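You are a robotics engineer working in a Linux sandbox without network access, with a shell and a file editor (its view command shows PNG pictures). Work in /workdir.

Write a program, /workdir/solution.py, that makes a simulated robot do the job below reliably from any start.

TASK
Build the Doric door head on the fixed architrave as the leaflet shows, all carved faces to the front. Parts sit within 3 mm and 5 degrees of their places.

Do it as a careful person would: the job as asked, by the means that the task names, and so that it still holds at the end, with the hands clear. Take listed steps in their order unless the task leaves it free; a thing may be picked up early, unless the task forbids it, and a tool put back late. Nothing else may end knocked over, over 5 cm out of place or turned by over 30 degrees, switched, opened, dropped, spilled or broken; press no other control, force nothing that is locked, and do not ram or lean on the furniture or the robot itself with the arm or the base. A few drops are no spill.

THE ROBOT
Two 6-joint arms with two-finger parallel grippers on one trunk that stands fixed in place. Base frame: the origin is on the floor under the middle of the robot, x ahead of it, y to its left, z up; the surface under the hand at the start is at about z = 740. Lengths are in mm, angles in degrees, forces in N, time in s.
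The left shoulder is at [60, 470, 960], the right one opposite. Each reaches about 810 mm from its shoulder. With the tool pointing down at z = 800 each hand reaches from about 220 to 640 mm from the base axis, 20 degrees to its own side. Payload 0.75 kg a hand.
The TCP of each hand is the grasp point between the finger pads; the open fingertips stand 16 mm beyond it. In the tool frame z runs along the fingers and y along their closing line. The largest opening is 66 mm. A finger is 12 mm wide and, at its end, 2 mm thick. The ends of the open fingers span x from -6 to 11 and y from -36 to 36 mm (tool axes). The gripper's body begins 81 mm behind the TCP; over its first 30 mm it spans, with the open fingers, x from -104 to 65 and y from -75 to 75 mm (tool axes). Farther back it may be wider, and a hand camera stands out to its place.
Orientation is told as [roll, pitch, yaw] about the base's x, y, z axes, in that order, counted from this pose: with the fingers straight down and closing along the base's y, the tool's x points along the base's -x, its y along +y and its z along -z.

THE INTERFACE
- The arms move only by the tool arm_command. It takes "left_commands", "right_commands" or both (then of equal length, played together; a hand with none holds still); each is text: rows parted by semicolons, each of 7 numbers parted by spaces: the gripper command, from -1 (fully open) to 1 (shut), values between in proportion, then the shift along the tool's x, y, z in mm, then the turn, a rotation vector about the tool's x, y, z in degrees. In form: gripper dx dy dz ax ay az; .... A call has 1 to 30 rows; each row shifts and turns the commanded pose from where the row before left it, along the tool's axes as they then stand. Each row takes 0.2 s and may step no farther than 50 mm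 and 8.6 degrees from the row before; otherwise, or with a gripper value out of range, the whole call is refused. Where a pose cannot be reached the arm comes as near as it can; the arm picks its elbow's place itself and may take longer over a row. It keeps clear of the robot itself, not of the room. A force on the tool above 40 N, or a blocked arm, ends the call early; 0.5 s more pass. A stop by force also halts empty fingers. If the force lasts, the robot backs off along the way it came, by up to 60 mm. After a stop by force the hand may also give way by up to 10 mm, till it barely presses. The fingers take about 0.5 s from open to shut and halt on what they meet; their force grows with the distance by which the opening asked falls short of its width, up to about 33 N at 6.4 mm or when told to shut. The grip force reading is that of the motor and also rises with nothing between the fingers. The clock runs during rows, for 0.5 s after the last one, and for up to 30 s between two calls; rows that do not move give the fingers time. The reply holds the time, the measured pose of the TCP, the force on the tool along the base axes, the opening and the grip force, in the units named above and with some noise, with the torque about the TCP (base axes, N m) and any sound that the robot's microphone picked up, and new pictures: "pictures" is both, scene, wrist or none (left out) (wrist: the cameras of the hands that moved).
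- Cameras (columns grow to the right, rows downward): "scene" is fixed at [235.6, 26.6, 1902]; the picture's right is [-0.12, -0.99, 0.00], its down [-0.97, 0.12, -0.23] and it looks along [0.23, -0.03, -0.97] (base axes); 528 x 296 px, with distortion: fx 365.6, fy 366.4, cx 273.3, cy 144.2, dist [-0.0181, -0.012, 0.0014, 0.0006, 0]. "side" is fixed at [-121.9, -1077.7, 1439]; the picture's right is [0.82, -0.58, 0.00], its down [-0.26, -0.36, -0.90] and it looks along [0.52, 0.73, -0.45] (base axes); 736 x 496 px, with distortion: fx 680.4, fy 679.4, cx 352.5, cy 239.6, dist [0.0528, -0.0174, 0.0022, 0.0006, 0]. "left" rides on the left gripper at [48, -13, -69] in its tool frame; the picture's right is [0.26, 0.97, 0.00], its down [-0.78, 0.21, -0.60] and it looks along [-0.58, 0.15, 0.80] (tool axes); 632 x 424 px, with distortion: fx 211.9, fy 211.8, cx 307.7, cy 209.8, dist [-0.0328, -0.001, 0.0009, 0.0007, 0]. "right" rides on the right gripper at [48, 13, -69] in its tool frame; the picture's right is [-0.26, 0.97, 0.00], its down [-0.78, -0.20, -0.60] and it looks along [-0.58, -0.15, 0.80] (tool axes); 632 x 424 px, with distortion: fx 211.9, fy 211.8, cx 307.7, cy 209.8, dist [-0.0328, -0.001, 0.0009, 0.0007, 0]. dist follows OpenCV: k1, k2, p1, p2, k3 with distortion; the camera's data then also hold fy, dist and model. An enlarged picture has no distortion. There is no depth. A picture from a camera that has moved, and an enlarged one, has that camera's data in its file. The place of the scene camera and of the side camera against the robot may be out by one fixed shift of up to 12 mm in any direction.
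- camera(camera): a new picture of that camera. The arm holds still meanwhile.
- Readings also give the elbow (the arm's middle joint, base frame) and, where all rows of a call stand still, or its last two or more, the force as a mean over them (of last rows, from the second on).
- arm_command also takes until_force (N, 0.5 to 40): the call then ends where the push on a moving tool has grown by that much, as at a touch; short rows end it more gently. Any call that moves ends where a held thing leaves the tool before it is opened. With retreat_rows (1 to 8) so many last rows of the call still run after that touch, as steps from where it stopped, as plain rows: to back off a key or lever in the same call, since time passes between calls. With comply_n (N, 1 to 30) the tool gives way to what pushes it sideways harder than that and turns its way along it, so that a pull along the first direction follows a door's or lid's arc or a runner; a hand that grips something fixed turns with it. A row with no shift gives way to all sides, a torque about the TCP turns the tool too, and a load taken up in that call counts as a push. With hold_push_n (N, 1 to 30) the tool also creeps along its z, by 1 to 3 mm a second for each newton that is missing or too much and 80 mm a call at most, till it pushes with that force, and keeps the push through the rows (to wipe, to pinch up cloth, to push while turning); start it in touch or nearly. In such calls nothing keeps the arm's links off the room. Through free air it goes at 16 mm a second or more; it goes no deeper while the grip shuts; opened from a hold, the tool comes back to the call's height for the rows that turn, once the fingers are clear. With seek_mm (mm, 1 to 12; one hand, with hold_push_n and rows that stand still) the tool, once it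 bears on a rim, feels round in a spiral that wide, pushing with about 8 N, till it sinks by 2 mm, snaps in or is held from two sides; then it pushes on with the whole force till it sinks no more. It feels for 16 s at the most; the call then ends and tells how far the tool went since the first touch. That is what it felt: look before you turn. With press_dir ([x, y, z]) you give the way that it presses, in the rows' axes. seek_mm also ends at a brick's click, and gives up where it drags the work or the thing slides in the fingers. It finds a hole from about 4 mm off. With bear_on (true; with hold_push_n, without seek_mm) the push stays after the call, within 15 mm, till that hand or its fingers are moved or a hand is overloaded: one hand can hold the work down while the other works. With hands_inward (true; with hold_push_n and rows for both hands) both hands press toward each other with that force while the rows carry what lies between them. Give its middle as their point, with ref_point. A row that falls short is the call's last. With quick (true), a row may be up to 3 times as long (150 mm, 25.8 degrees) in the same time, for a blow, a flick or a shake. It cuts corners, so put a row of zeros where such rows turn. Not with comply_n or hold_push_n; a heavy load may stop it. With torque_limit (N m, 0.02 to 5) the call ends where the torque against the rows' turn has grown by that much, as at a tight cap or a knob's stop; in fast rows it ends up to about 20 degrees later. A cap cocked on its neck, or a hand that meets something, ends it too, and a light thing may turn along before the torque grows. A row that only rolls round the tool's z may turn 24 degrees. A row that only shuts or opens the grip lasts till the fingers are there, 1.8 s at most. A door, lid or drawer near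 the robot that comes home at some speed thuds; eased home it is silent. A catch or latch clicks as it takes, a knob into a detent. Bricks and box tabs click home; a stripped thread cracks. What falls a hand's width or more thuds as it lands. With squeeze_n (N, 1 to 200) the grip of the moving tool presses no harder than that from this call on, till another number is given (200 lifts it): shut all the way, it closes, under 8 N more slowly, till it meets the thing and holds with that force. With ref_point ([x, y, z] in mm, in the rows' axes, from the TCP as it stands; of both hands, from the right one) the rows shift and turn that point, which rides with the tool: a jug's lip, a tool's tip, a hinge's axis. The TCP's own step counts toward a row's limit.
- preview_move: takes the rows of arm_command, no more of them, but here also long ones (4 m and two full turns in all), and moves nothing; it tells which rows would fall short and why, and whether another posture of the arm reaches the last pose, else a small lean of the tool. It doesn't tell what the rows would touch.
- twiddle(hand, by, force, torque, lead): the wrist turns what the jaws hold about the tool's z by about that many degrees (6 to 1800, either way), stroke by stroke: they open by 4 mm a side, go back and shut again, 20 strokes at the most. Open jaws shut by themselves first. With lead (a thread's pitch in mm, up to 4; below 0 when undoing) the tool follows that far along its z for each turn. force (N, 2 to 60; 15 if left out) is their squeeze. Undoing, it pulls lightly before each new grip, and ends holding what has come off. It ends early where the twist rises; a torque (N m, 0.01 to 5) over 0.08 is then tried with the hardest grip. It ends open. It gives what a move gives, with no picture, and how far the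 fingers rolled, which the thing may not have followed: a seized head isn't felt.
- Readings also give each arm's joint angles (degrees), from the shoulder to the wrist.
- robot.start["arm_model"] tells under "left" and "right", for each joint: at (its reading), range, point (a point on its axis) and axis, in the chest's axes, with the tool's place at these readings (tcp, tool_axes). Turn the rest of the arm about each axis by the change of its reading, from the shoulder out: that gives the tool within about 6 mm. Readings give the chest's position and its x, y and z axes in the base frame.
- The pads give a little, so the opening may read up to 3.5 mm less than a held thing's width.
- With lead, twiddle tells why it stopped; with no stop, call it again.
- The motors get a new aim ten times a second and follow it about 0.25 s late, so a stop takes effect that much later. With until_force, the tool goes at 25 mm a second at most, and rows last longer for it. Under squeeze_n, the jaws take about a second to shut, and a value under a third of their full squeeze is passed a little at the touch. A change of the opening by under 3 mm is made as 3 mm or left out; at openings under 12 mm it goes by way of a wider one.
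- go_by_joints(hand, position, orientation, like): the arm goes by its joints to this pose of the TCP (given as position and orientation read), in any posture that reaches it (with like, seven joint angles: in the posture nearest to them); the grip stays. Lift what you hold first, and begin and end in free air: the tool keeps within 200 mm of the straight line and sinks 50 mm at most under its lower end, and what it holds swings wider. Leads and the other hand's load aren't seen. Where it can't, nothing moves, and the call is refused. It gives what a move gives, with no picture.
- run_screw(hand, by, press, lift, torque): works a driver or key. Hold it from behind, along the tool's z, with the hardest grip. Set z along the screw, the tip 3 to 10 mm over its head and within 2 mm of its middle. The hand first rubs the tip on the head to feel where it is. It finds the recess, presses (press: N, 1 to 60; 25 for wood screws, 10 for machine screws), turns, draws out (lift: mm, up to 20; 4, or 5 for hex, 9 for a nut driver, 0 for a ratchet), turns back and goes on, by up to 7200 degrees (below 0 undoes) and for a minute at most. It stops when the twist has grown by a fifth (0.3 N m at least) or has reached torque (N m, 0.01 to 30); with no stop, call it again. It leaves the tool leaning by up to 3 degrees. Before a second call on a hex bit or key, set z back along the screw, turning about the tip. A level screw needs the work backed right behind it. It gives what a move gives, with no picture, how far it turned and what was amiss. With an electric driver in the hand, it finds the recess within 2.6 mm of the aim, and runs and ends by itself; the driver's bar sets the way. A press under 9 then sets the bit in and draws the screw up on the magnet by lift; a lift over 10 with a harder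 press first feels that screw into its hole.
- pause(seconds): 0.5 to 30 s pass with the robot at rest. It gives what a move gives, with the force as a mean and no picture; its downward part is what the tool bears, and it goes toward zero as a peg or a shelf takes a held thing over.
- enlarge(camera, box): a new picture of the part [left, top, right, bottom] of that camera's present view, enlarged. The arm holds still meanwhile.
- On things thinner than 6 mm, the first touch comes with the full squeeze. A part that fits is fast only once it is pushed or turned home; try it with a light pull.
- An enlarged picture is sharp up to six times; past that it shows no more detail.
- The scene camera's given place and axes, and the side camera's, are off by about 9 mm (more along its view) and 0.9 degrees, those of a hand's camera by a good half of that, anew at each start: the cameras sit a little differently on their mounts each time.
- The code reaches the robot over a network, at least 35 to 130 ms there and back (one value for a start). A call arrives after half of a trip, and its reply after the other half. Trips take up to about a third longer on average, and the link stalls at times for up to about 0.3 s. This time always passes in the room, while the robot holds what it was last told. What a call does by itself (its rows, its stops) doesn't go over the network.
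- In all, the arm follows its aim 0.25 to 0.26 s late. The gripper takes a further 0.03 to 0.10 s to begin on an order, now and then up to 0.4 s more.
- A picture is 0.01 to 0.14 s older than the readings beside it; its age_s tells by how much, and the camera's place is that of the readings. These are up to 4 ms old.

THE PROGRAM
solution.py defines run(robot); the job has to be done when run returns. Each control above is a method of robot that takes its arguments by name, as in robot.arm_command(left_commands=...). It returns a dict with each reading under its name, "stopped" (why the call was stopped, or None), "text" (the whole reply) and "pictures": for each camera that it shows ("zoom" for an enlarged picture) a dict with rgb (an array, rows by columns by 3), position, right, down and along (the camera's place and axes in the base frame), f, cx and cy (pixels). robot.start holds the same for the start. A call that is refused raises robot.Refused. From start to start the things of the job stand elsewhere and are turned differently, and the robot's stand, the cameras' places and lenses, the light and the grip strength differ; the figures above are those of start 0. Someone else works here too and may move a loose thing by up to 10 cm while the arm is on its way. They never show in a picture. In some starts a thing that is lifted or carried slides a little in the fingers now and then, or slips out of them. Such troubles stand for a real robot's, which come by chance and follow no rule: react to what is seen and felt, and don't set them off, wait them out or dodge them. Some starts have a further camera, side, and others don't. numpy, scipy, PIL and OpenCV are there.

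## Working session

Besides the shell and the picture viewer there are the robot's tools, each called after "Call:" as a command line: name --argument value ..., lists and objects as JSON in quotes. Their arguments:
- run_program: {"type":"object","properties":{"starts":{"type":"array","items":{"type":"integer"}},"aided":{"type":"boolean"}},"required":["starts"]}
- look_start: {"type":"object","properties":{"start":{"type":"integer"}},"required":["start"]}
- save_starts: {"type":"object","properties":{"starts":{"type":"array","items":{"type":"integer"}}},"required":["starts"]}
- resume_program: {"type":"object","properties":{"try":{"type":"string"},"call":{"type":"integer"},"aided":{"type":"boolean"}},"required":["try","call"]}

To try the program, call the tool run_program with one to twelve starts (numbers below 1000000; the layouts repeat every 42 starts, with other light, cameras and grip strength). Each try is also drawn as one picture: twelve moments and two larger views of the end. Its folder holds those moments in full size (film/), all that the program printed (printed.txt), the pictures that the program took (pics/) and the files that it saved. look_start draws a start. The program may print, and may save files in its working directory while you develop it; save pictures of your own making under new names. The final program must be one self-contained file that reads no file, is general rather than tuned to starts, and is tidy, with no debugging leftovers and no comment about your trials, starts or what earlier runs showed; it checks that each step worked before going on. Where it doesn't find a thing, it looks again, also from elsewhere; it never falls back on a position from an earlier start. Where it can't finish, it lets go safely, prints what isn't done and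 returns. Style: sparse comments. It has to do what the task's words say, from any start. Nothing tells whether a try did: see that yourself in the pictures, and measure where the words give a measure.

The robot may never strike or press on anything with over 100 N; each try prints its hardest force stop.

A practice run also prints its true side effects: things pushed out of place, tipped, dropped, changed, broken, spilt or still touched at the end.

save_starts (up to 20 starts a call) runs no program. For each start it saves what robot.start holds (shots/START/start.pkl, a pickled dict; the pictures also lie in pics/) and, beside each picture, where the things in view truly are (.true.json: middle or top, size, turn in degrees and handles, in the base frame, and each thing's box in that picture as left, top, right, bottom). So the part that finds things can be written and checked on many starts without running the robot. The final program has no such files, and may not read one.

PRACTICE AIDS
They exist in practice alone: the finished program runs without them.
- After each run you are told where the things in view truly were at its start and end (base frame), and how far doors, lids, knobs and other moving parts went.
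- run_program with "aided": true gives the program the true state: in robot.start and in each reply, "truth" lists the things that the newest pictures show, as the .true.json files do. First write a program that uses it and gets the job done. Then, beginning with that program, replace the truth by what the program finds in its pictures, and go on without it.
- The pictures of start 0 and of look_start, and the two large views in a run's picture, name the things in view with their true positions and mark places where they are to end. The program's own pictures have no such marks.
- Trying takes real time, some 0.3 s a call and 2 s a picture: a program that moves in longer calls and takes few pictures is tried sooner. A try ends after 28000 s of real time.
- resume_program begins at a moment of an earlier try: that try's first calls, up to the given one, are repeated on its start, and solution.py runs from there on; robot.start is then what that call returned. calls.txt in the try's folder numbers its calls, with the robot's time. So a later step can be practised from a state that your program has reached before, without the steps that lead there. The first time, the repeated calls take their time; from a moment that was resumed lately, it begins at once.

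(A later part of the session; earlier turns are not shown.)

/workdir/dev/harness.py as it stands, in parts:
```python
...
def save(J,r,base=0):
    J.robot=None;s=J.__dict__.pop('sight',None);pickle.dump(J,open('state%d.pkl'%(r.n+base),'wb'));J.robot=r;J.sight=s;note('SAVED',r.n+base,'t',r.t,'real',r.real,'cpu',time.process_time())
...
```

View /workdir/v/ends.png

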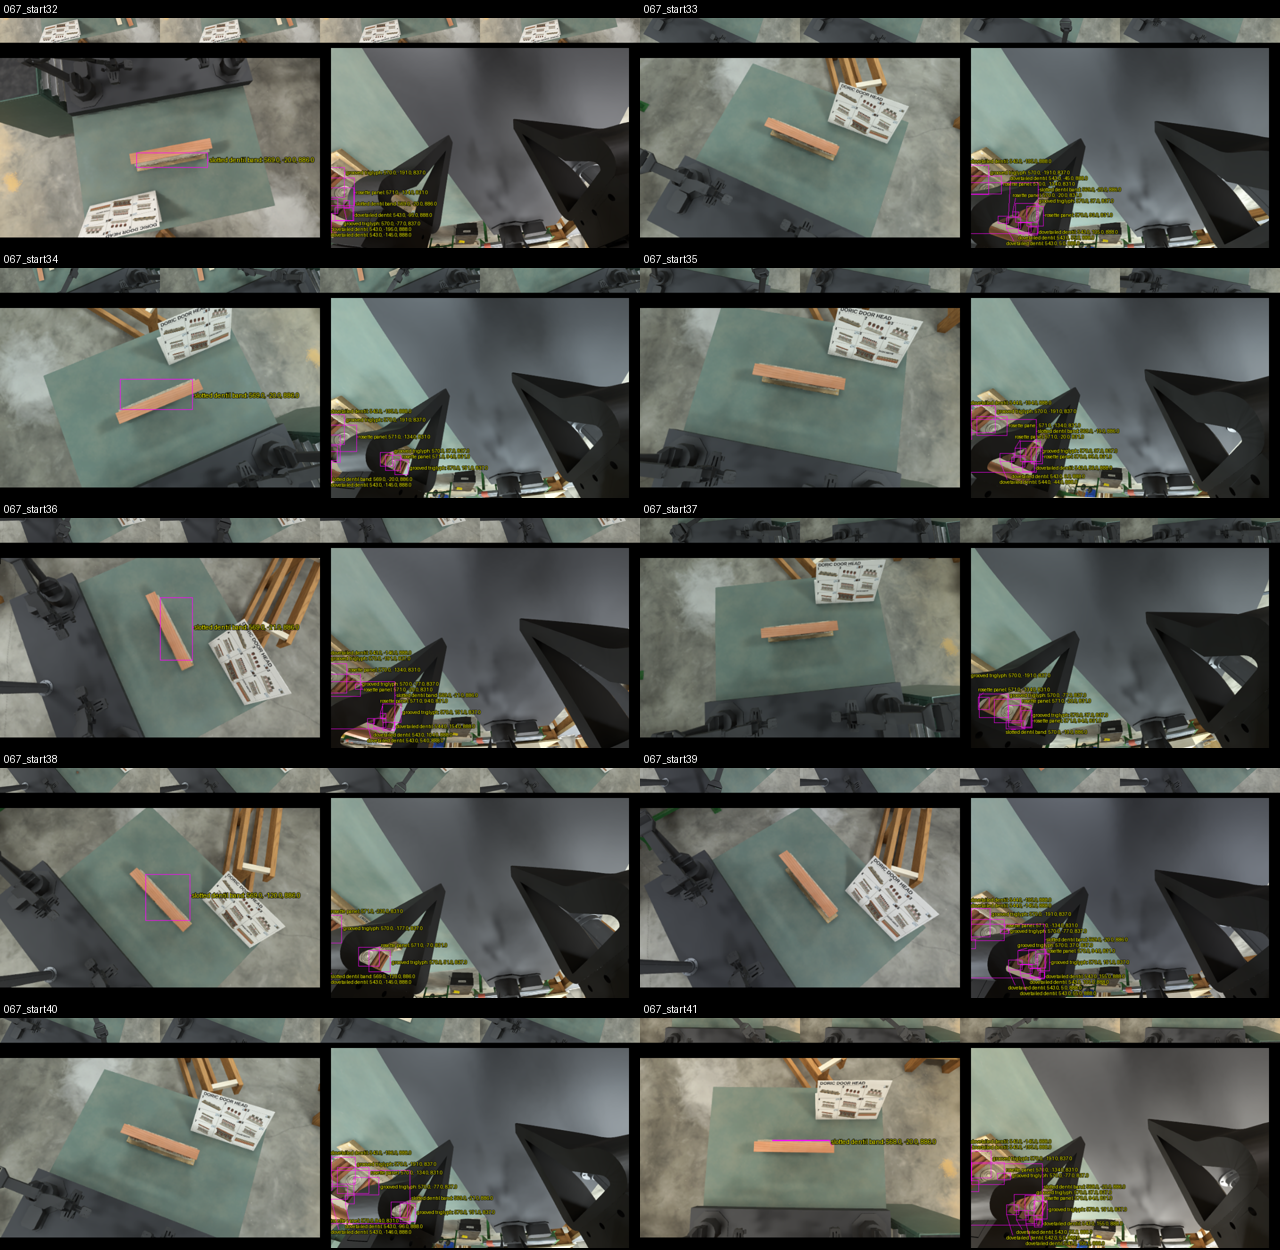

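View /workdir/runs/067_start38/film.png

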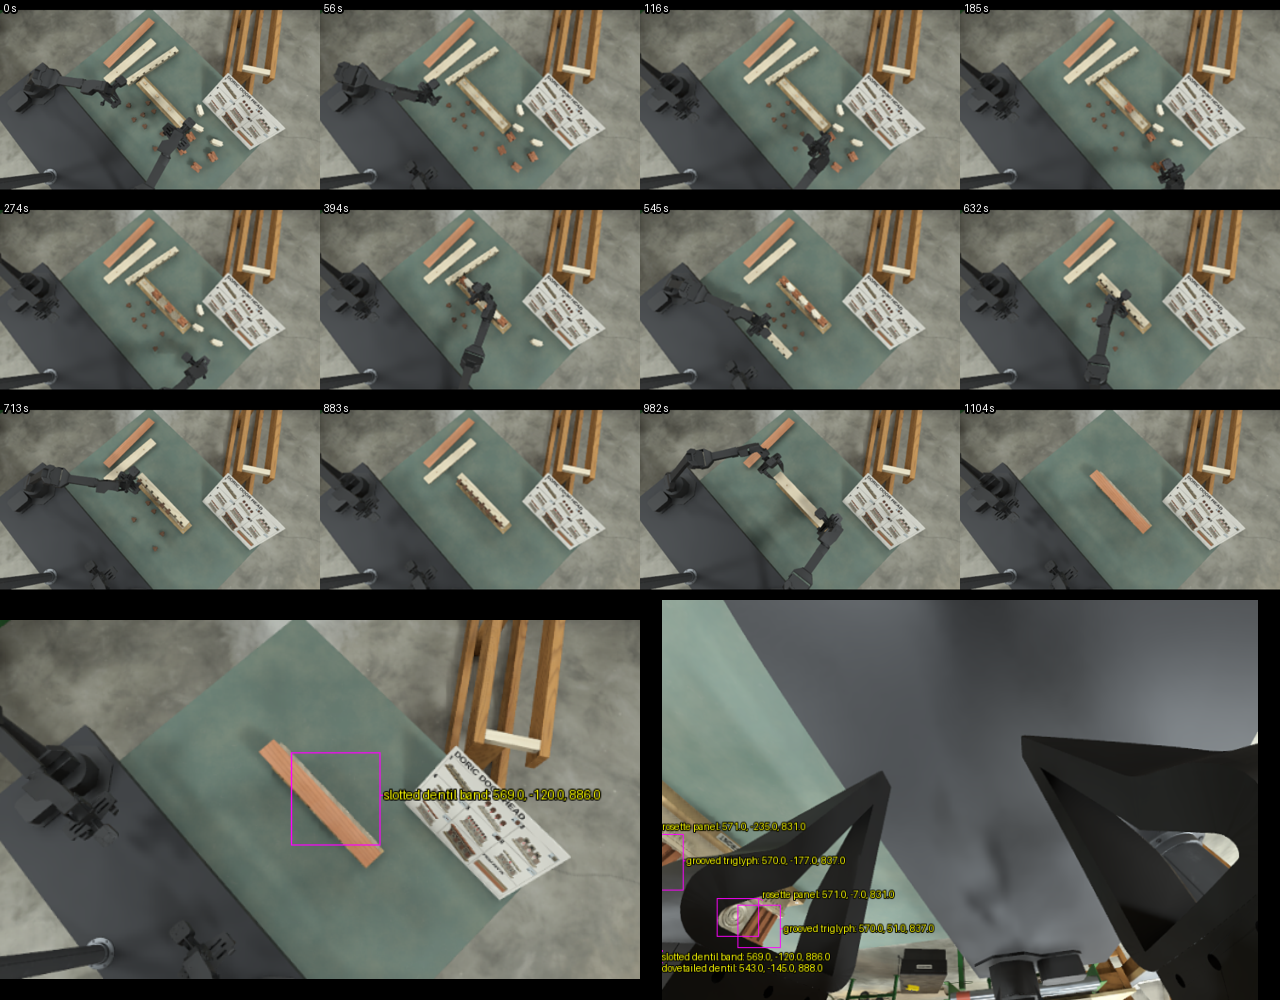

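```bash
cd /workdir && python - <<'E'
import glob
from PIL import Image,ImageDraw
runs=sorted(glob.glob('runs/067_*'))
for part in (0,1):
    W=Image.new('RGB',(1500,335*5))
    for i,r in enumerate(runs[part*5:part*5+5]):
        ps=sorted(glob.glob(r+'/pics/*.png'))[-3:]
        for j,p in enumerate(ps):
            im=Image.open(p).convert('RGB');im.thumbnail((500,335));W.paste(im,(500*j,335*i));ImageDraw.Draw(W).text((500*j+4,335*i+3),r[-2:]+' '+p.split('/')[-1],fill='yellow')
    W.save('v/last%d.png'%part)
E
tail -20 runs/067_start32/calls.txt | cut -c1-160; grep -n "def " src/job.py src/handling.py src/world.py
```

```text
704 1081.6 s camera
705 1081.7 s enlarge
706 1082.3 s camera
707 1082.4 s enlarge
708 1083.9 s arm_command
709 1084.0 s camera
710 1084.1 s enlarge
711 1084.5 s camera
712 1084.5 s enlarge
713 1085.7 s arm_command
714 1087.1 s arm_command
715 1088.8 s arm_command
716 1088.9 s camera
717 1089.2 s camera
718 1090.7 s arm_command
719 1093.0 s arm_command
720 1094.2 s arm_command
721 1096.6 s arm_command
722 1101.6 s arm_command
723 1106.7 s arm_command
src/job.py:10:    def costs_at(self, body, T, obstacles, lift=40, grasps=None, taking=False):
src/job.py:13:    def start_costs(self, body):
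src/job.py:16:    def seat_costs(self, body, index):
src/job.py:22:    def stands(self, body, rests, obstacles):
src/job.py:35:    def stages(self, body, obstacles):
src/job.py:42:    def detour(self, body, start, finish):
src/job.py:58:    def advance(self, kind):
src/job.py:84:    def move_off(self, body, wanted, gap=0):
src/job.py:98:    def clear_round(self, wanted, gap):
src/job.py:104:    def shove(self, body):
src/job.py:133:    def make_room(self):
src/job.py:146:    def drag(self, body, cost):
src/job.py:169:    def advance_board(self, kind):
src/job.py:193:    def move(self, body, grasps, chosen, stand=None, seat=None):
src/job.py:209:    def set_aside(self, arms):
src/job.py:234:    def clear_hands(self):
src/job.py:251:    def take_stock(self):
src/job.py:255:    def audit(self, kind):
src/job.py:266:    def look_over(self, spot, rank=0, focus=None, skip=None):
src/job.py:277:    def check_seat(self, body, index):
src/job.py:281:    def adopt(self, body):
src/job.py:288:    def examine(self, body):
src/job.py:318:    def search(self, kind):
src/job.py:331:    def undone(self):
src/job.py:334:    def step(self):
src/job.py:360:    def prepare(self):
src/job.py:369:    def work(self):
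src/job.py:388:    def finish(self):
src/job.py:403:def run(robot):
src/handling.py:6:def own_spots(arms):
src/handling.py:12:    def load_points(self, arm):
src/handling.py:18:    def travel(self, arm, goal, team=()):
src/handling.py:32:    def park(self, arm):
src/handling.py:36:    def rise(self, arms, by):
src/handling.py:40:    def withdraw(self, arm):
src/handling.py:45:    def calibrate(self, arm):
src/handling.py:70:    def views(self, arm, spot, slant):
src/handling.py:82:    def watch(self, arm, spot, rank=0):
src/handling.py:88:    def lose(self, body, why):
src/handling.py:92:    def overlap(self, body, tool):
src/handling.py:98:    def pick(self, body, grasps, chosen):
src/handling.py:135:    def lift_clear(self, arms):
src/handling.py:141:    def check_hold(self, arm, focus=None):
src/handling.py:168:    def check_holds(self, arms, focus=None):
src/handling.py:176:    def draw_in(self, arm):
src/handling.py:186:    def carry(self, arms, T):
src/handling.py:195:    def let_go(self, arms):
src/handling.py:203:    def put_down(self, arms, T):
src/handling.py:207:        def least_swing():
src/handling.py:213:        def tipped(deg):
src/handling.py:217:        def tool(arm, height, deg=0):
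src/handling.py:235:    def put_down_anyhow(self, arms):
src/handling.py:239:        def depth(shift):
src/handling.py:247:    def leave(self, arms, R):
src/handling.py:256:    def insert(self, arms, index):
src/handling.py:262:        def goals(height):
src/handling.py:265:        def points():
src/handling.py:268:        def errors():
src/handling.py:271:        def measure():
src/handling.py:276:        def feel():
src/handling.py:290:        def rub(radius):
src/handling.py:296:        def is_in():
src/handling.py:307:        def lowest():
src/handling.py:315:        def lower(stop):
src/handling.py:356:    def press(self, body, index):
src/handling.py:378:    def tolerance(self, kind, index):
src/handling.py:381:    def confirm(self, body, index, arms):
src/world.py:21:    def __init__(self, robot):
src/world.py:27:    def parts(self, kind):
src/world.py:30:    def loose(self, *kinds):
src/world.py:33:    def seated(self, kind, index=0):
src/world.py:36:    def remove(self, body):
src/world.py:40:    def add(self, body):
src/world.py:47:    def free_seats(self, kind):
src/world.py:50:    def seat_pose(self, kind, index=0, ideal=False):
src/world.py:51:        def under(other, k=0):
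src/world.py:66:    def entered(self, body):
src/world.py:74:    def rest(self, kind, index, ideal=False):
src/world.py:81:    def obstacles(self, arms, without=None):
src/world.py:90:    def first_survey(self):
src/world.py:111:    def survey(self):
src/world.py:140:    def tell_front(self, body, pic, C):
src/world.py:142:        def suits(T):
src/world.py:160:    def all_in_place(self):
src/world.py:173:    def refit(self, body, pics, C, others, cov, guesses=(), sigmas=(3, 2, 1.3, 0.8)):
src/world.py:175:        def fitted(T):
src/world.py:191:    def look(self, arm, focus=None, skip=None):
src/world.py:230:    def surroundings(self, body):
src/world.py:233:    def likeliest(self, body, guesses, cov, count=10):
src/world.py:238:        def support(T):
src/world.py:250:    def inspect(self, body, cov, guesses=()):
src/world.py:259:    def locate(self, kind):
src/world.py:280:    def miss(self, body, index, spot=(0, 0, 0)):
```

View /workdir/v/last0.png

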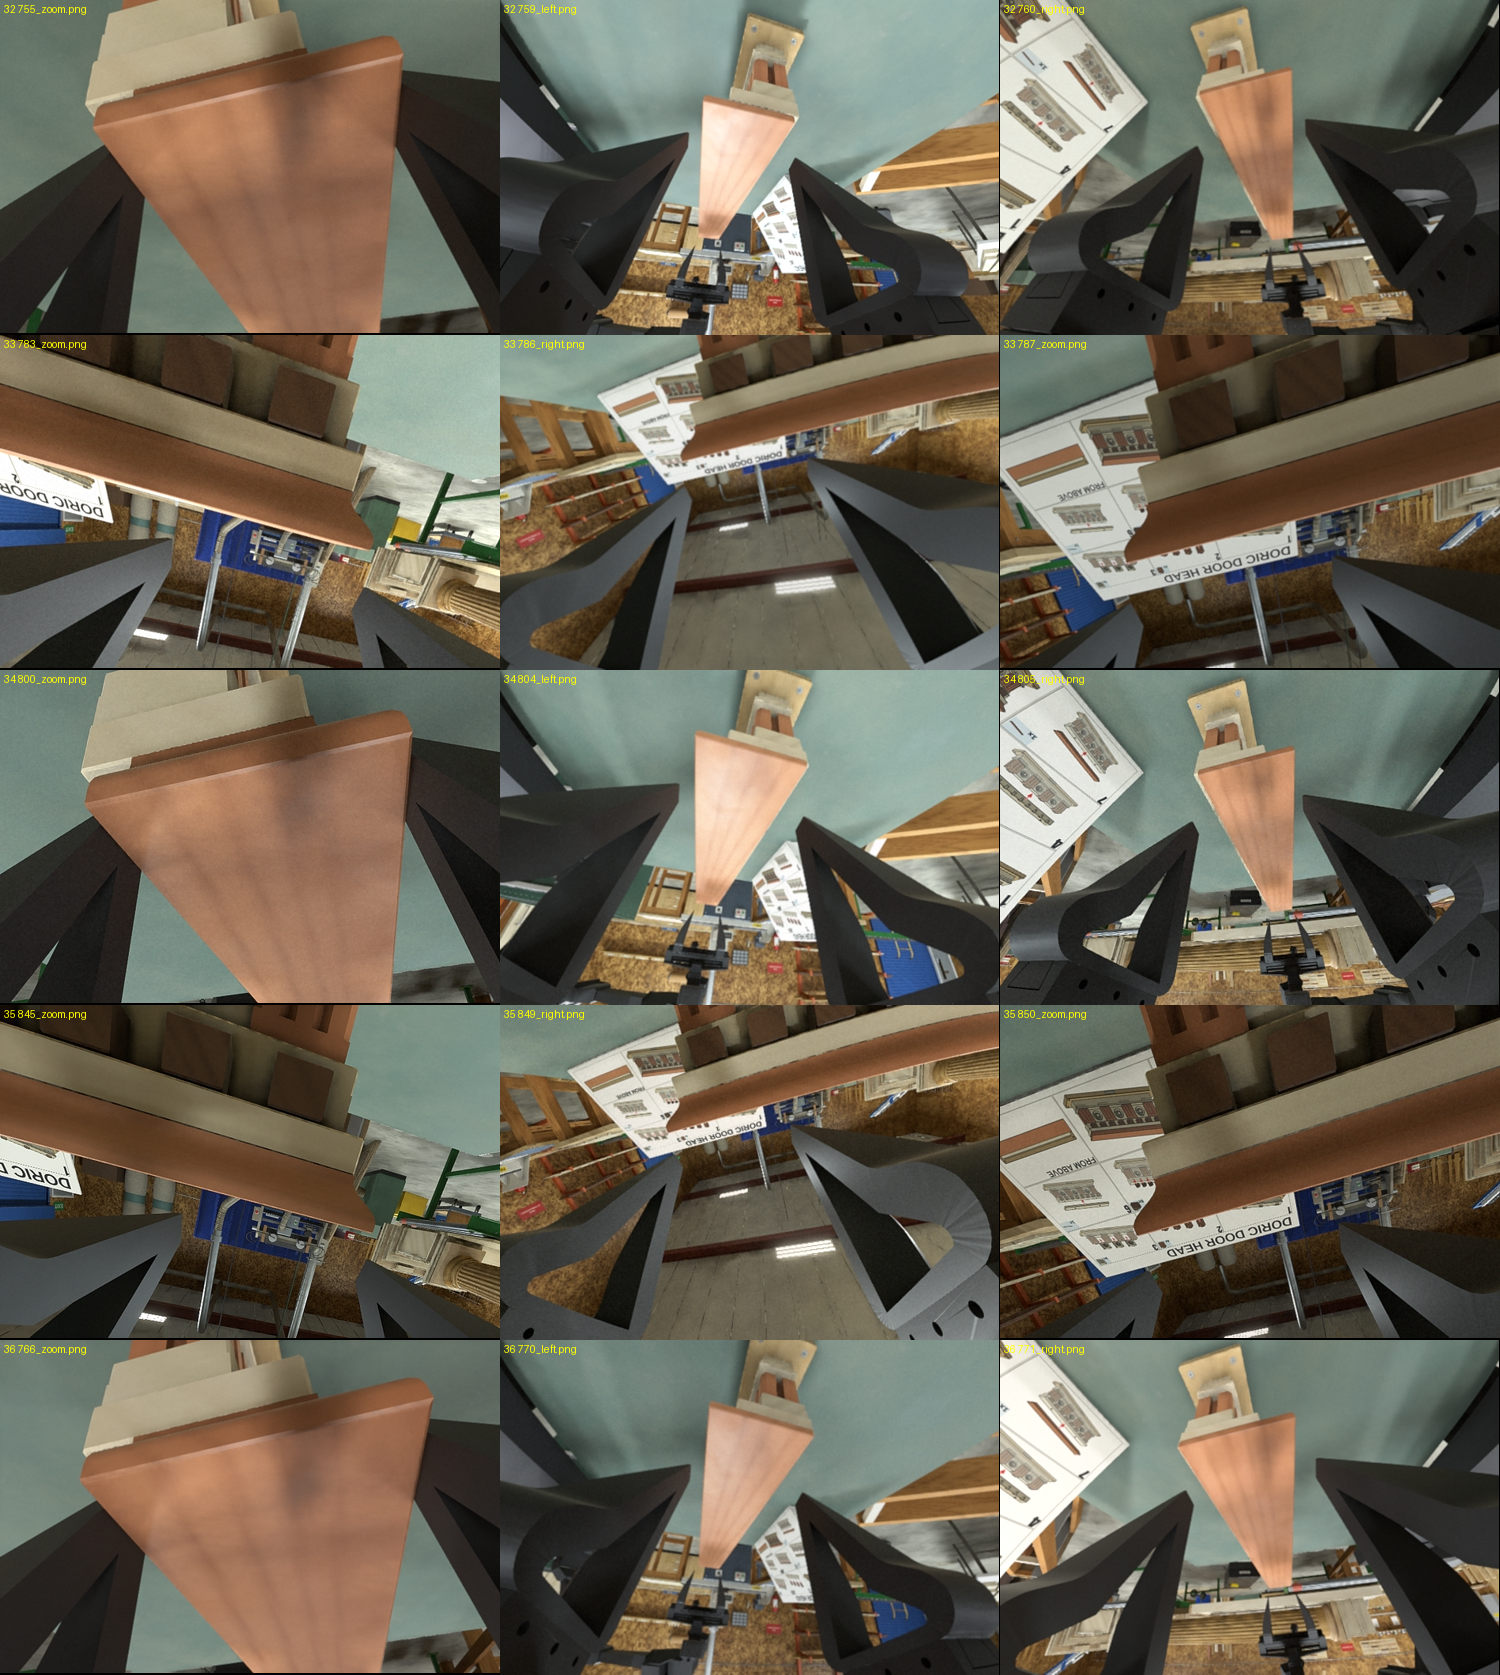

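```bash
cd /workdir && cat src/job.py
```

```text
from handling import *
from scipy.optimize import linear_sum_assignment


# ---------------------------------------------------------------- the job

class Job(Hands):
    REGRASP, PATIENCE = 7.0, 24

    def costs_at(self, body, T, obstacles, lift=40, grasps=None, taking=False):
        return np.array([(grasps or GRASPS[body.kind]).costs(arm, body.moved(T), obstacles, lift, taking=taking) for arm in self.both])

    def start_costs(self, body):
        return self.costs_at(body, body.T, self.obstacles(self.both, body), taking=True)

    def seat_costs(self, body, index):
        seat, obstacles = self.seat_pose(body.kind, index), self.obstacles(self.both, body)
        costs = [self.costs_at(body, raised(seat, stop), obstacles, ENTRY[body.kind] + 12 - stop) + stop / (25 if stop > 6 else 3)
                 for stop in STOPS.get(body.kind, (0,))]
        return np.min(costs, 0) + GRASPS[body.kind].blindness(body.shape)

    def stands(self, body, rests, obstacles):
        """Poses in which a part could be put down on a free spot of the table."""
        grid, spots = lattice(range(275, 451, 25), range(-325, 326, 25), [TABLE_Z]), []
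        room = obstacles.clearance(grid[:, None], 85) - np.abs(grid[:, 1]) / 20
        last_seen = [T[:3, 3] for kind, T in self.lost.items() if len(self.parts(kind)) < COUNTS[kind]]
        for i in np.argsort(-room):
            if room[i] > 25 and all(norm(grid[i] - spot) > 110 for spot in spots + last_seen):
                spots.append(grid[i])
        for R, spot, yaw in product(rests, spots, range(0, 360, 30)):
            T = laid(body.shape, rz(yaw) @ R, spot)
            if obstacles.clearance(apply(T, body.shape.P[::40])) > 22:
                yield T

    def stages(self, body, obstacles):
        """Free places for a board in front of the work and in line with it."""
        for x, y in product(range(255, 440, 15), range(-90, 91, 45)):
            T = laid(body.shape, self.frame.T[:3, :3], vec(x, self.frame.T[1, 3] + y, TABLE_Z))
            if obstacles.clearance(apply(T, body.shape.P[::20])) > 10:
                yield T

    def detour(self, body, start, finish):
        """The cheapest first grasp and stand from which the part can be seated after one or two regrasps."""
        obstacles = self.obstacles(self.both, body)
        poses, costs = [], []
        for rests in (RESTS[:1], RESTS[1:]):
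            more = list(self.stands(body, rests, obstacles))
            poses, costs = poses + more, costs + [self.costs_at(body, T, obstacles) for T in more]
            table, onward = np.array(costs), finish
            for _ in range(2):
                by_stand = table + (table + onward).min((1, 2), keepdims=True) + self.REGRASP
                onward = by_stand.min(0)
                if np.isfinite((start + onward).min()):
                    side, g = np.unravel_index((start + onward).argmin(), start.shape)
                    return (start + onward).min(), side, g, poses[by_stand[:, side, g].argmin()]
        return np.inf, None, None, None

    def advance(self, kind):
        """Seats one more part of a kind, or brings it nearer to that."""
        loose = [b for b in self.loose(kind) if b.perched] or self.loose(kind)
        for body in loose:
            index = self.entered(body)
            if index is not None and self.reseated[kind, index] % 3 and self.press(body, index):
                return self.check_seat(body, index)
        seats = self.free_seats(kind)
        starts, ends = [self.start_costs(b) for b in loose], [self.seat_costs(loose[0], i) for i in seats]
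        direct = np.array([[(start + end).min() for end in ends] for start in starts])
        staged = np.add.outer(*([min(c.min(), 50) for c in costs] for costs in (starts, ends))) + self.REGRASP + 5
        best = np.minimum(direct, staged)
        i, j = min(zip(*linear_sum_assignment(best)), key=lambda p: best[p] - ends[p[1]].min())
        body, stand = loose[i], None
        side, g = np.unravel_index((starts[i] + ends[j]).argmin(), ends[j].shape)
        if direct[i, j] > staged[i, j] - 3:
            cost, *choice = self.detour(body, starts[i], ends[j])
            if cost < direct[i, j]:
                side, g, stand = choice
            elif np.isinf(direct[i, j]):
                if self.clear_round([body], 80) or self.shove(body):
                    return
                raise Setback('no grasp is found for a %s' % kind)
        note('PLAN', kind, seats[j], direct[i, j], staged[i, j], starts[i][side, g], ends[j][side, g], stand is not None)  #D
        self.move(body, GRASPS[kind], {self.both[side]: g}, stand, seats[j])

    def move_off(self, body, wanted, gap=0):
        """Puts a small part down elsewhere, `gap` mm clear of the wanted places; False if it can't be."""
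        obstacles, start = self.obstacles(self.both, body).plus(wanted), self.start_costs(body)
        if np.isinf(start.min()):
            return False
        plans = [(start + self.costs_at(body, T, obstacles) + sum(apart(T, body.T)) / 50 + 2 * (T[0, 3] < 330), T)
                 for T in self.stands(body, [body.lie], obstacles) if Obstacles(wanted).clearance(T[None, :3, 3], 200) > gap + 30]
        costs, stand = min(plans, key=lambda p: p[0].min(), default=(start + np.inf, None))
        if np.isinf(costs.min()):
            return False
        side, g = np.unravel_index(costs.argmin(), costs.shape)
        self.move(body, GRASPS[body.kind], {self.both[side]: g}, stand)
        return True

    def clear_round(self, wanted, gap):
        """Moves off the nearest of the small parts that lie within `gap` mm of the wanted places; False if there is none."""
        room = Obstacles(wanted)
        gaps = {b: room.clearance(apply(b.T, b.shape.corners), 200) for b in self.loose(*SMALL) if b not in wanted}
        return any(gaps[b] < gap and self.move_off(b, wanted, gap) for b in sorted(gaps, key=gaps.get))

    def shove(self, body):
        """Pushes a part that can't be grasped to a freer place; False if it can't be."""
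        obstacles, P, plans = self.obstacles(self.both, body), apply(body.T, body.shape.P[::9]), []
        for heading in range(0, 360, 20):
            way, poses = rz(heading)[:, 1], shoves(body, heading)
            costs = self.costs_at(body, body.T, obstacles, 40, poses)
            for by in range(20, 180, 20):
                T, room = at(*way * by) @ body.T, obstacles.clearance(P + way * by, 60)
                costs = np.maximum(costs, self.costs_at(body, T, obstacles, 40, poses))
                if np.isinf(costs.min()) or room < min(obstacles.clearance(P) - 2, 3):
                    break
                if by % 40 == 0:
                    then = min(self.costs_at(body, T, obstacles, taking=True).min(), 15) - room / 15
                    side, g = np.unravel_index(costs.argmin(), costs.shape)
                    cost = costs.min() + then + by / 50 + abs(T[0, 3] - 400) / 50
                    plans.append((cost, self.both[side], body.T @ poses.T[g], way * (by + 10)))
        if not plans:
            return False
        cost, arm, start, shift = min(plans, key=lambda p: p[0])
        note('SHOVE', body.kind, body.middle, cost, arm.name, start[:3, 3], start[:3, 2], shift)  #D
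        arm.opening = 0
        self.travel(arm, lifted(arm, start, self.overlap(body, start) + 25))
        self.look(arm, skip=body)
        self.glide({arm: start}, 8)
        if self.settle({arm: start}, (3, 3, 2), 2) < 3:
            self.glide({arm: at(*shift) @ start}, 6, learn=0)
        self.take_stock()
        return True

    def make_room(self):
        """Moves a part off that would be hard to take beside the grown work; False if there is none."""
        standing = [b for b in self.bodies if b not in self.loose(*COUNTS)]
        for kinds in (('triglyph', 'panel'), ('band', 'dentil')):
            built = [Body(k, self.seat_pose(k, i, True)) for k in kinds for i in range(COUNTS[k])]
            for body in self.loose(kinds[1]):
                now, later = (self.costs_at(body, body.T, Obstacles(standing + more), taking=True).min() for more in ([], built))
                if later > max(4, now + 1.5):
                    hindered = self.start_costs(body).min() > min(later - 1, now + 3)
                    if hindered and self.clear_round([body], 80) or self.move_off(body, built):
                        return True
        return False

    def drag(self, body, cost):
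        """Draws a board along the table by its end to where it costs less to take; False if it can't be."""
        ends, obstacles = BOARDS[body.kind], self.obstacles(self.both, body)
        start, plans = self.costs_at(body, body.T, obstacles, 40, ends), []
        for way in (-1, 1):
            for by in range(20, 260, 20):
                T = body.T @ at(way * by)
                if obstacles.clearance(apply(T, body.shape.P[::5])) < min(obstacles.clearance(apply(body.T, body.shape.P[::5])) - 2, 6):
                    break
                then = self.costs_at(body, T, obstacles).min()
                if then < cost - 2 and by > 50:
                    plans.append((start + self.costs_at(body, T, obstacles, 40, ends) + 2 * then + by / 100, way * by))
        costs, by = min(plans, key=lambda p: p[0].min(), default=(start + np.inf, 0))
        if np.isinf(costs.min()):
            return False
        side, g = np.unravel_index(costs.argmin(), costs.shape)
        arm, R = self.both[side], body.T[:3, :3]
        note('DRAG', body.kind, by)  #D
        if self.pick(body, ends, {arm: g}):
            self.glide({arm: at(*(R[:, 0] * by + 2 * UP)) @ arm.tool()}, 8, learn=0)
            self.leave([arm], R)
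        return True

    def advance_board(self, kind):
        """Seats a board with both hands, or lays it down with one where both can take it."""
        body, ends = self.parts(kind)[0], BOARDS[kind]
        obstacles, seat = self.obstacles(self.both, body), self.seat_pose(kind)
        finish = self.costs_at(body, seat, obstacles, ENTRY[kind] + 16, ends)
        costs = finish + self.costs_at(body, body.T, obstacles, 40, ends)
        note('PLAN', kind, costs.min(1), finish.min(1))  #D
        if (costs.min(1) < finish.min(1) + 8).all():
            return self.move(body, ends, dict(zip(self.both, costs.argmin(1))), seat=0)
        start, plans = self.costs_at(body, body.T, obstacles), []
        lane = [body, body.moved(body.T @ at(-220 * np.sign(body.T[0, 0])))]
        if start.min() > 5 and (self.drag(body, start.min()) or self.clear_round(lane, 12)):
            return
        for T in self.stages(body, obstacles):
            one = start + self.costs_at(body, T, obstacles)
            two = (finish + self.costs_at(body, T, obstacles, 40, ends)).min(1).sum()
            tight = 30 / obstacles.clearance(apply(T, body.shape.P[::20])) + abs(T[1, 3] - seat[1, 3]) / 100
            plans.append((one.min() + two + tight, *np.unravel_index(one.argmin(), one.shape), T))
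        cost, side, g, stand = min(plans, key=lambda p: p[0], default=(np.inf, 0, 0, 0))
        if np.isfinite(cost):
            self.move(body, GRASPS[kind], {self.both[side]: g}, stand)
        elif not self.clear_round([body, body.moved(at(270 - seat[0, 3], 0, TABLE_Z - seat[2, 3]) @ seat)], 25):
            raise Setback('no grasp is found for the %s' % kind)

    def move(self, body, grasps, chosen, stand=None, seat=None):
        arms = list(chosen)
        try:
            if not self.pick(body, grasps, chosen):
                return
            self.lift_clear(arms)
            self.check_holds(arms)
            if stand is not None:
                return self.put_down(arms, stand)
            self.carry(arms, raised(self.seat_pose(body.kind, seat), ENTRY[body.kind] + 13))
            self.insert(arms, seat)
        except Setback:
            for g in chosen.values():
                grasps.distrust(g)
            raise

    def set_aside(self, arms):
        """Puts what the hands hold down on a free spot, unless it has gone into a seat."""
        body = arms[0].held
        if self.entered(body) is not None:
            body.doubtful = True
            return self.let_go(arms)
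        for arm in arms:
            arm.bias = np.zeros(6)
        obstacles, P = self.obstacles(arms), apply(body.T, body.shape.P[::9])
        if min(obstacles.clearance(P), P[:, 2].min() - TABLE_Z) < 25:
            self.lift_clear(arms)
        for arm in arms:
            self.check_hold(arm)
        ways = [([body.lie], (0,))] if body.kind in BOARDS else [([body.lie], (0,)), (RESTS[:1], SWINGS), (RESTS, SWINGS)]
        for rests, swings in ways:
            stands, grasps = list(self.stands(body, rests, obstacles)), [held_as(arm, swings) for arm in arms]
            if body.kind in BOARDS:
                stands += list(self.stages(body, obstacles))
            for drop in DROPS:
                costs = [sum(g.costs(arm, body.moved(raised(T, drop)), obstacles, 30, 0).min() for arm, g in zip(arms, grasps))
                         + apart(T, body.T)[1] / 30 + apart(T, body.T)[0] / 200 for T in stands]
                if np.isfinite(costs).any():
                    return self.put_down(arms, stands[np.argmin(costs)])
        raise Setback('there is no place for the %s' % body.kind)

    def clear_hands(self):
        for arm in self.both:
            if arm.held and arm.gap < 12:
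                body, arm.held = arm.held, None
                if not any(other.held for other in self.both):
                    self.remove(body)
                self.withdraw(arm)
        holders = [arm for arm in self.both if arm.held]
        if holders:
            self.set_aside(holders)
        for arm in self.both:
            if not arm.parked:
                self.withdraw(arm)
        for arm in self.both:
            if not arm.parked:
                self.park(arm)

    def take_stock(self):
        self.clear_hands()
        self.survey()

    def audit(self, kind):
        """Looks over the seated parts of a kind from the front before they are covered."""
        for arm in self.both:
            parts = [b for b in self.parts(kind) if arm.side * (b.middle[1] - self.frame.T[1, 3] - 5) > 0]
            middles = np.array([b.middle for b in parts])
            self.watch(arm, middles.mean(0))
            self.look(arm, np.vstack([middles + (0, s * 50, s * 50) for s in (-1, 1)]))
            for b in [b for b in parts if self.miss(b, b.seat) > self.tolerance(kind, b.seat)]:
                self.confirm(b, b.seat, [arm])
        self.audited.add(kind)

    def look_over(self, spot, rank=0, focus=None, skip=None):
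        """Looks down at a spot with the nearer hand or else the other; False if neither has a view."""
        for arm in sorted(self.both, key=lambda arm: -arm.side * spot[1]):
            views = self.views(arm, spot, 50)
            if views:
                arm.opening = arm.OPEN
                self.travel(arm, views[7 * rank % len(views)])
                self.look(arm, focus, skip)
                return True
        return False

    def check_seat(self, body, index):
        nearer = self.both[int(body.middle[1] < self.frame.T[1, 3])]
        self.confirm(body, index, self.both if body.kind in BOARDS else [nearer])

    def adopt(self, body):
        """Takes note of a stray part, which may have fallen into a seat."""
        self.add(body)
        index = self.entered(body)
        if index is not None:
            self.check_seat(body, index)

    def examine(self, body):
        """Takes a close look at a part that has come to lie somewhere new, for it may lean or lie on something."""
        body.doubtful, flat = False, body.T
        index = self.entered(body) if body.seat is None else body.seat
        if index is not None:
            return self.check_seat(body, index)
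        line = np.linspace(body.middle, self.eye, 100)[:25]
        near = Obstacles([b for b in self.bodies if b is not body]).clearance(line[:, None]) < 20
        ends = line[[0, np.flatnonzero(near).max(initial=0)]]
        focus = np.vstack([end + lattice(*[(-1, 1)] * 3) * body.shape.hi[0] for end in ends])
        for rank in range(3):
            body.T = flat
            if not self.look_over(ends.mean(0), rank, focus, body):
                return
            fit = self.inspect(body, LYING)
            if fit.score > 0.4 and fit.support > 10:
                return
            if body.kind in BOARDS:
                leans = [laid(body.shape, flat[:3, :3] @ ry(a) @ rx(b), np.r_[body.middle[:2], TABLE_Z])
                         for a, b in product(range(-24, 25, 2), range(-40, 41, 10))]
                return self.inspect(body, spread(4, 3), self.likeliest(body, leans, spread(6, 5)))
            self.bodies.remove(body)
            found = self.locate(body.kind)
            if found:
                return self.adopt(found)
            self.bodies.append(body)
            if fit.score > 0.3 and fit.support > 10:
                return
        self.bodies.remove(body)

    def search(self, kind):
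        """Looks for a missing part with the hands' cameras: along the work first, then over the table."""
        top = max(apply(b.T, b.shape.corners)[:, 2].max() for b in self.bodies if b is self.frame or b.seat is not None)
        spots = [apply(self.frame.T, vec(x, y, z)) for y, z in ((0, top - TABLE_Z), (-50, 20)) for x in (-120, 120)]
        spots += [vec(x, y, TABLE_Z) for x, y in ((280, -150), (280, 150), *product((420, 680), (-380, 380)))]
        self.searches += 1
        for spot in spots if kind not in BOARDS else ():
            body = self.look_over(spot, self.searches - 1) and self.locate(kind)
            if body:
                self.searches = 0
                return self.adopt(body)
        raise Setback('a %s is missing' % kind)

    def undone(self):
        return {kind: n - sum(b.seat is not None for b in self.parts(kind)) for kind, n in COUNTS.items()}

    def step(self):
        """Does the next thing that is to be done."""
        kind = next(k for k, n in self.undone().items() if n)
        for body in self.bodies:
            if body.doubtful:
                return self.examine(body)
        for body in self.parts('panel'):
            if body.seat is not None and {body.seat, body.seat + 1} & set(self.free_seats('triglyph')):
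                body.seat = None
        covered = dict(band='panel', corona='dentil').get(kind)
        if covered and covered not in self.audited:
            return self.audit(covered)
        if not self.all_in_place():
            raise Setback('a part has been moved')
        for other, count in COUNTS.items():
            needed = other == kind and not self.loose(kind)
            if len(self.parts(other)) < count and (needed or not self.searches):
                return self.search(other)
        for body in self.loose(*SMALL):
            if body.perched and body.kind != kind and (self.move_off(body, []) or self.shove(body)):
                return
        if kind in BOARDS:
            self.advance_board(kind)
        elif kind == 'dentil' or not self.make_room():
            self.advance(kind)

    def prepare(self):
        for arm in self.both:
            self.park(arm)
        if not self.frame:
            self.first_survey()
        for arm in self.both:
            if not arm.calibrated:
                self.calibrate(arm)

    def work(self):
        """Goes on until all is seated, or until many steps in a row have seated nothing."""
        fewest, idle, trouble = sum(COUNTS.values()), 0, False
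        while fewest and idle < self.PATIENCE:
            try:
                if not all(arm.calibrated for arm in self.both):
                    self.prepare()
                elif trouble:
                    self.take_stock()
                trouble = False
                keep('state', self)  #D
                self.step()
            except (Setback, ValueError, self.robot.Refused) as setback:
                keep('setback', setback)  #D
                print('Setback:', setback)
                trouble = True
            left = sum(self.undone().values())
            fewest, idle = min(left, fewest), idle + 1 if left >= fewest else 0

    def finish(self):
        """Takes the hands clear and tells what is left to do."""
        for attempt in range(4):
            try:
                holders = [arm for arm in self.both if arm.held]
                if holders and attempt:
                    self.put_down_anyhow(holders)
                self.clear_hands()
                break
            except (Setback, ValueError, self.robot.Refused) as setback:
                print('Setback:', setback)
        left = ', '.join('%d x %s' % (n, kind) for kind, n in self.undone().items() if n)
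        print('Not seated: ' + left if left else 'The door head is built.')


def run(robot):
    job = Job(robot)
    job.work()
    job.finish()
```

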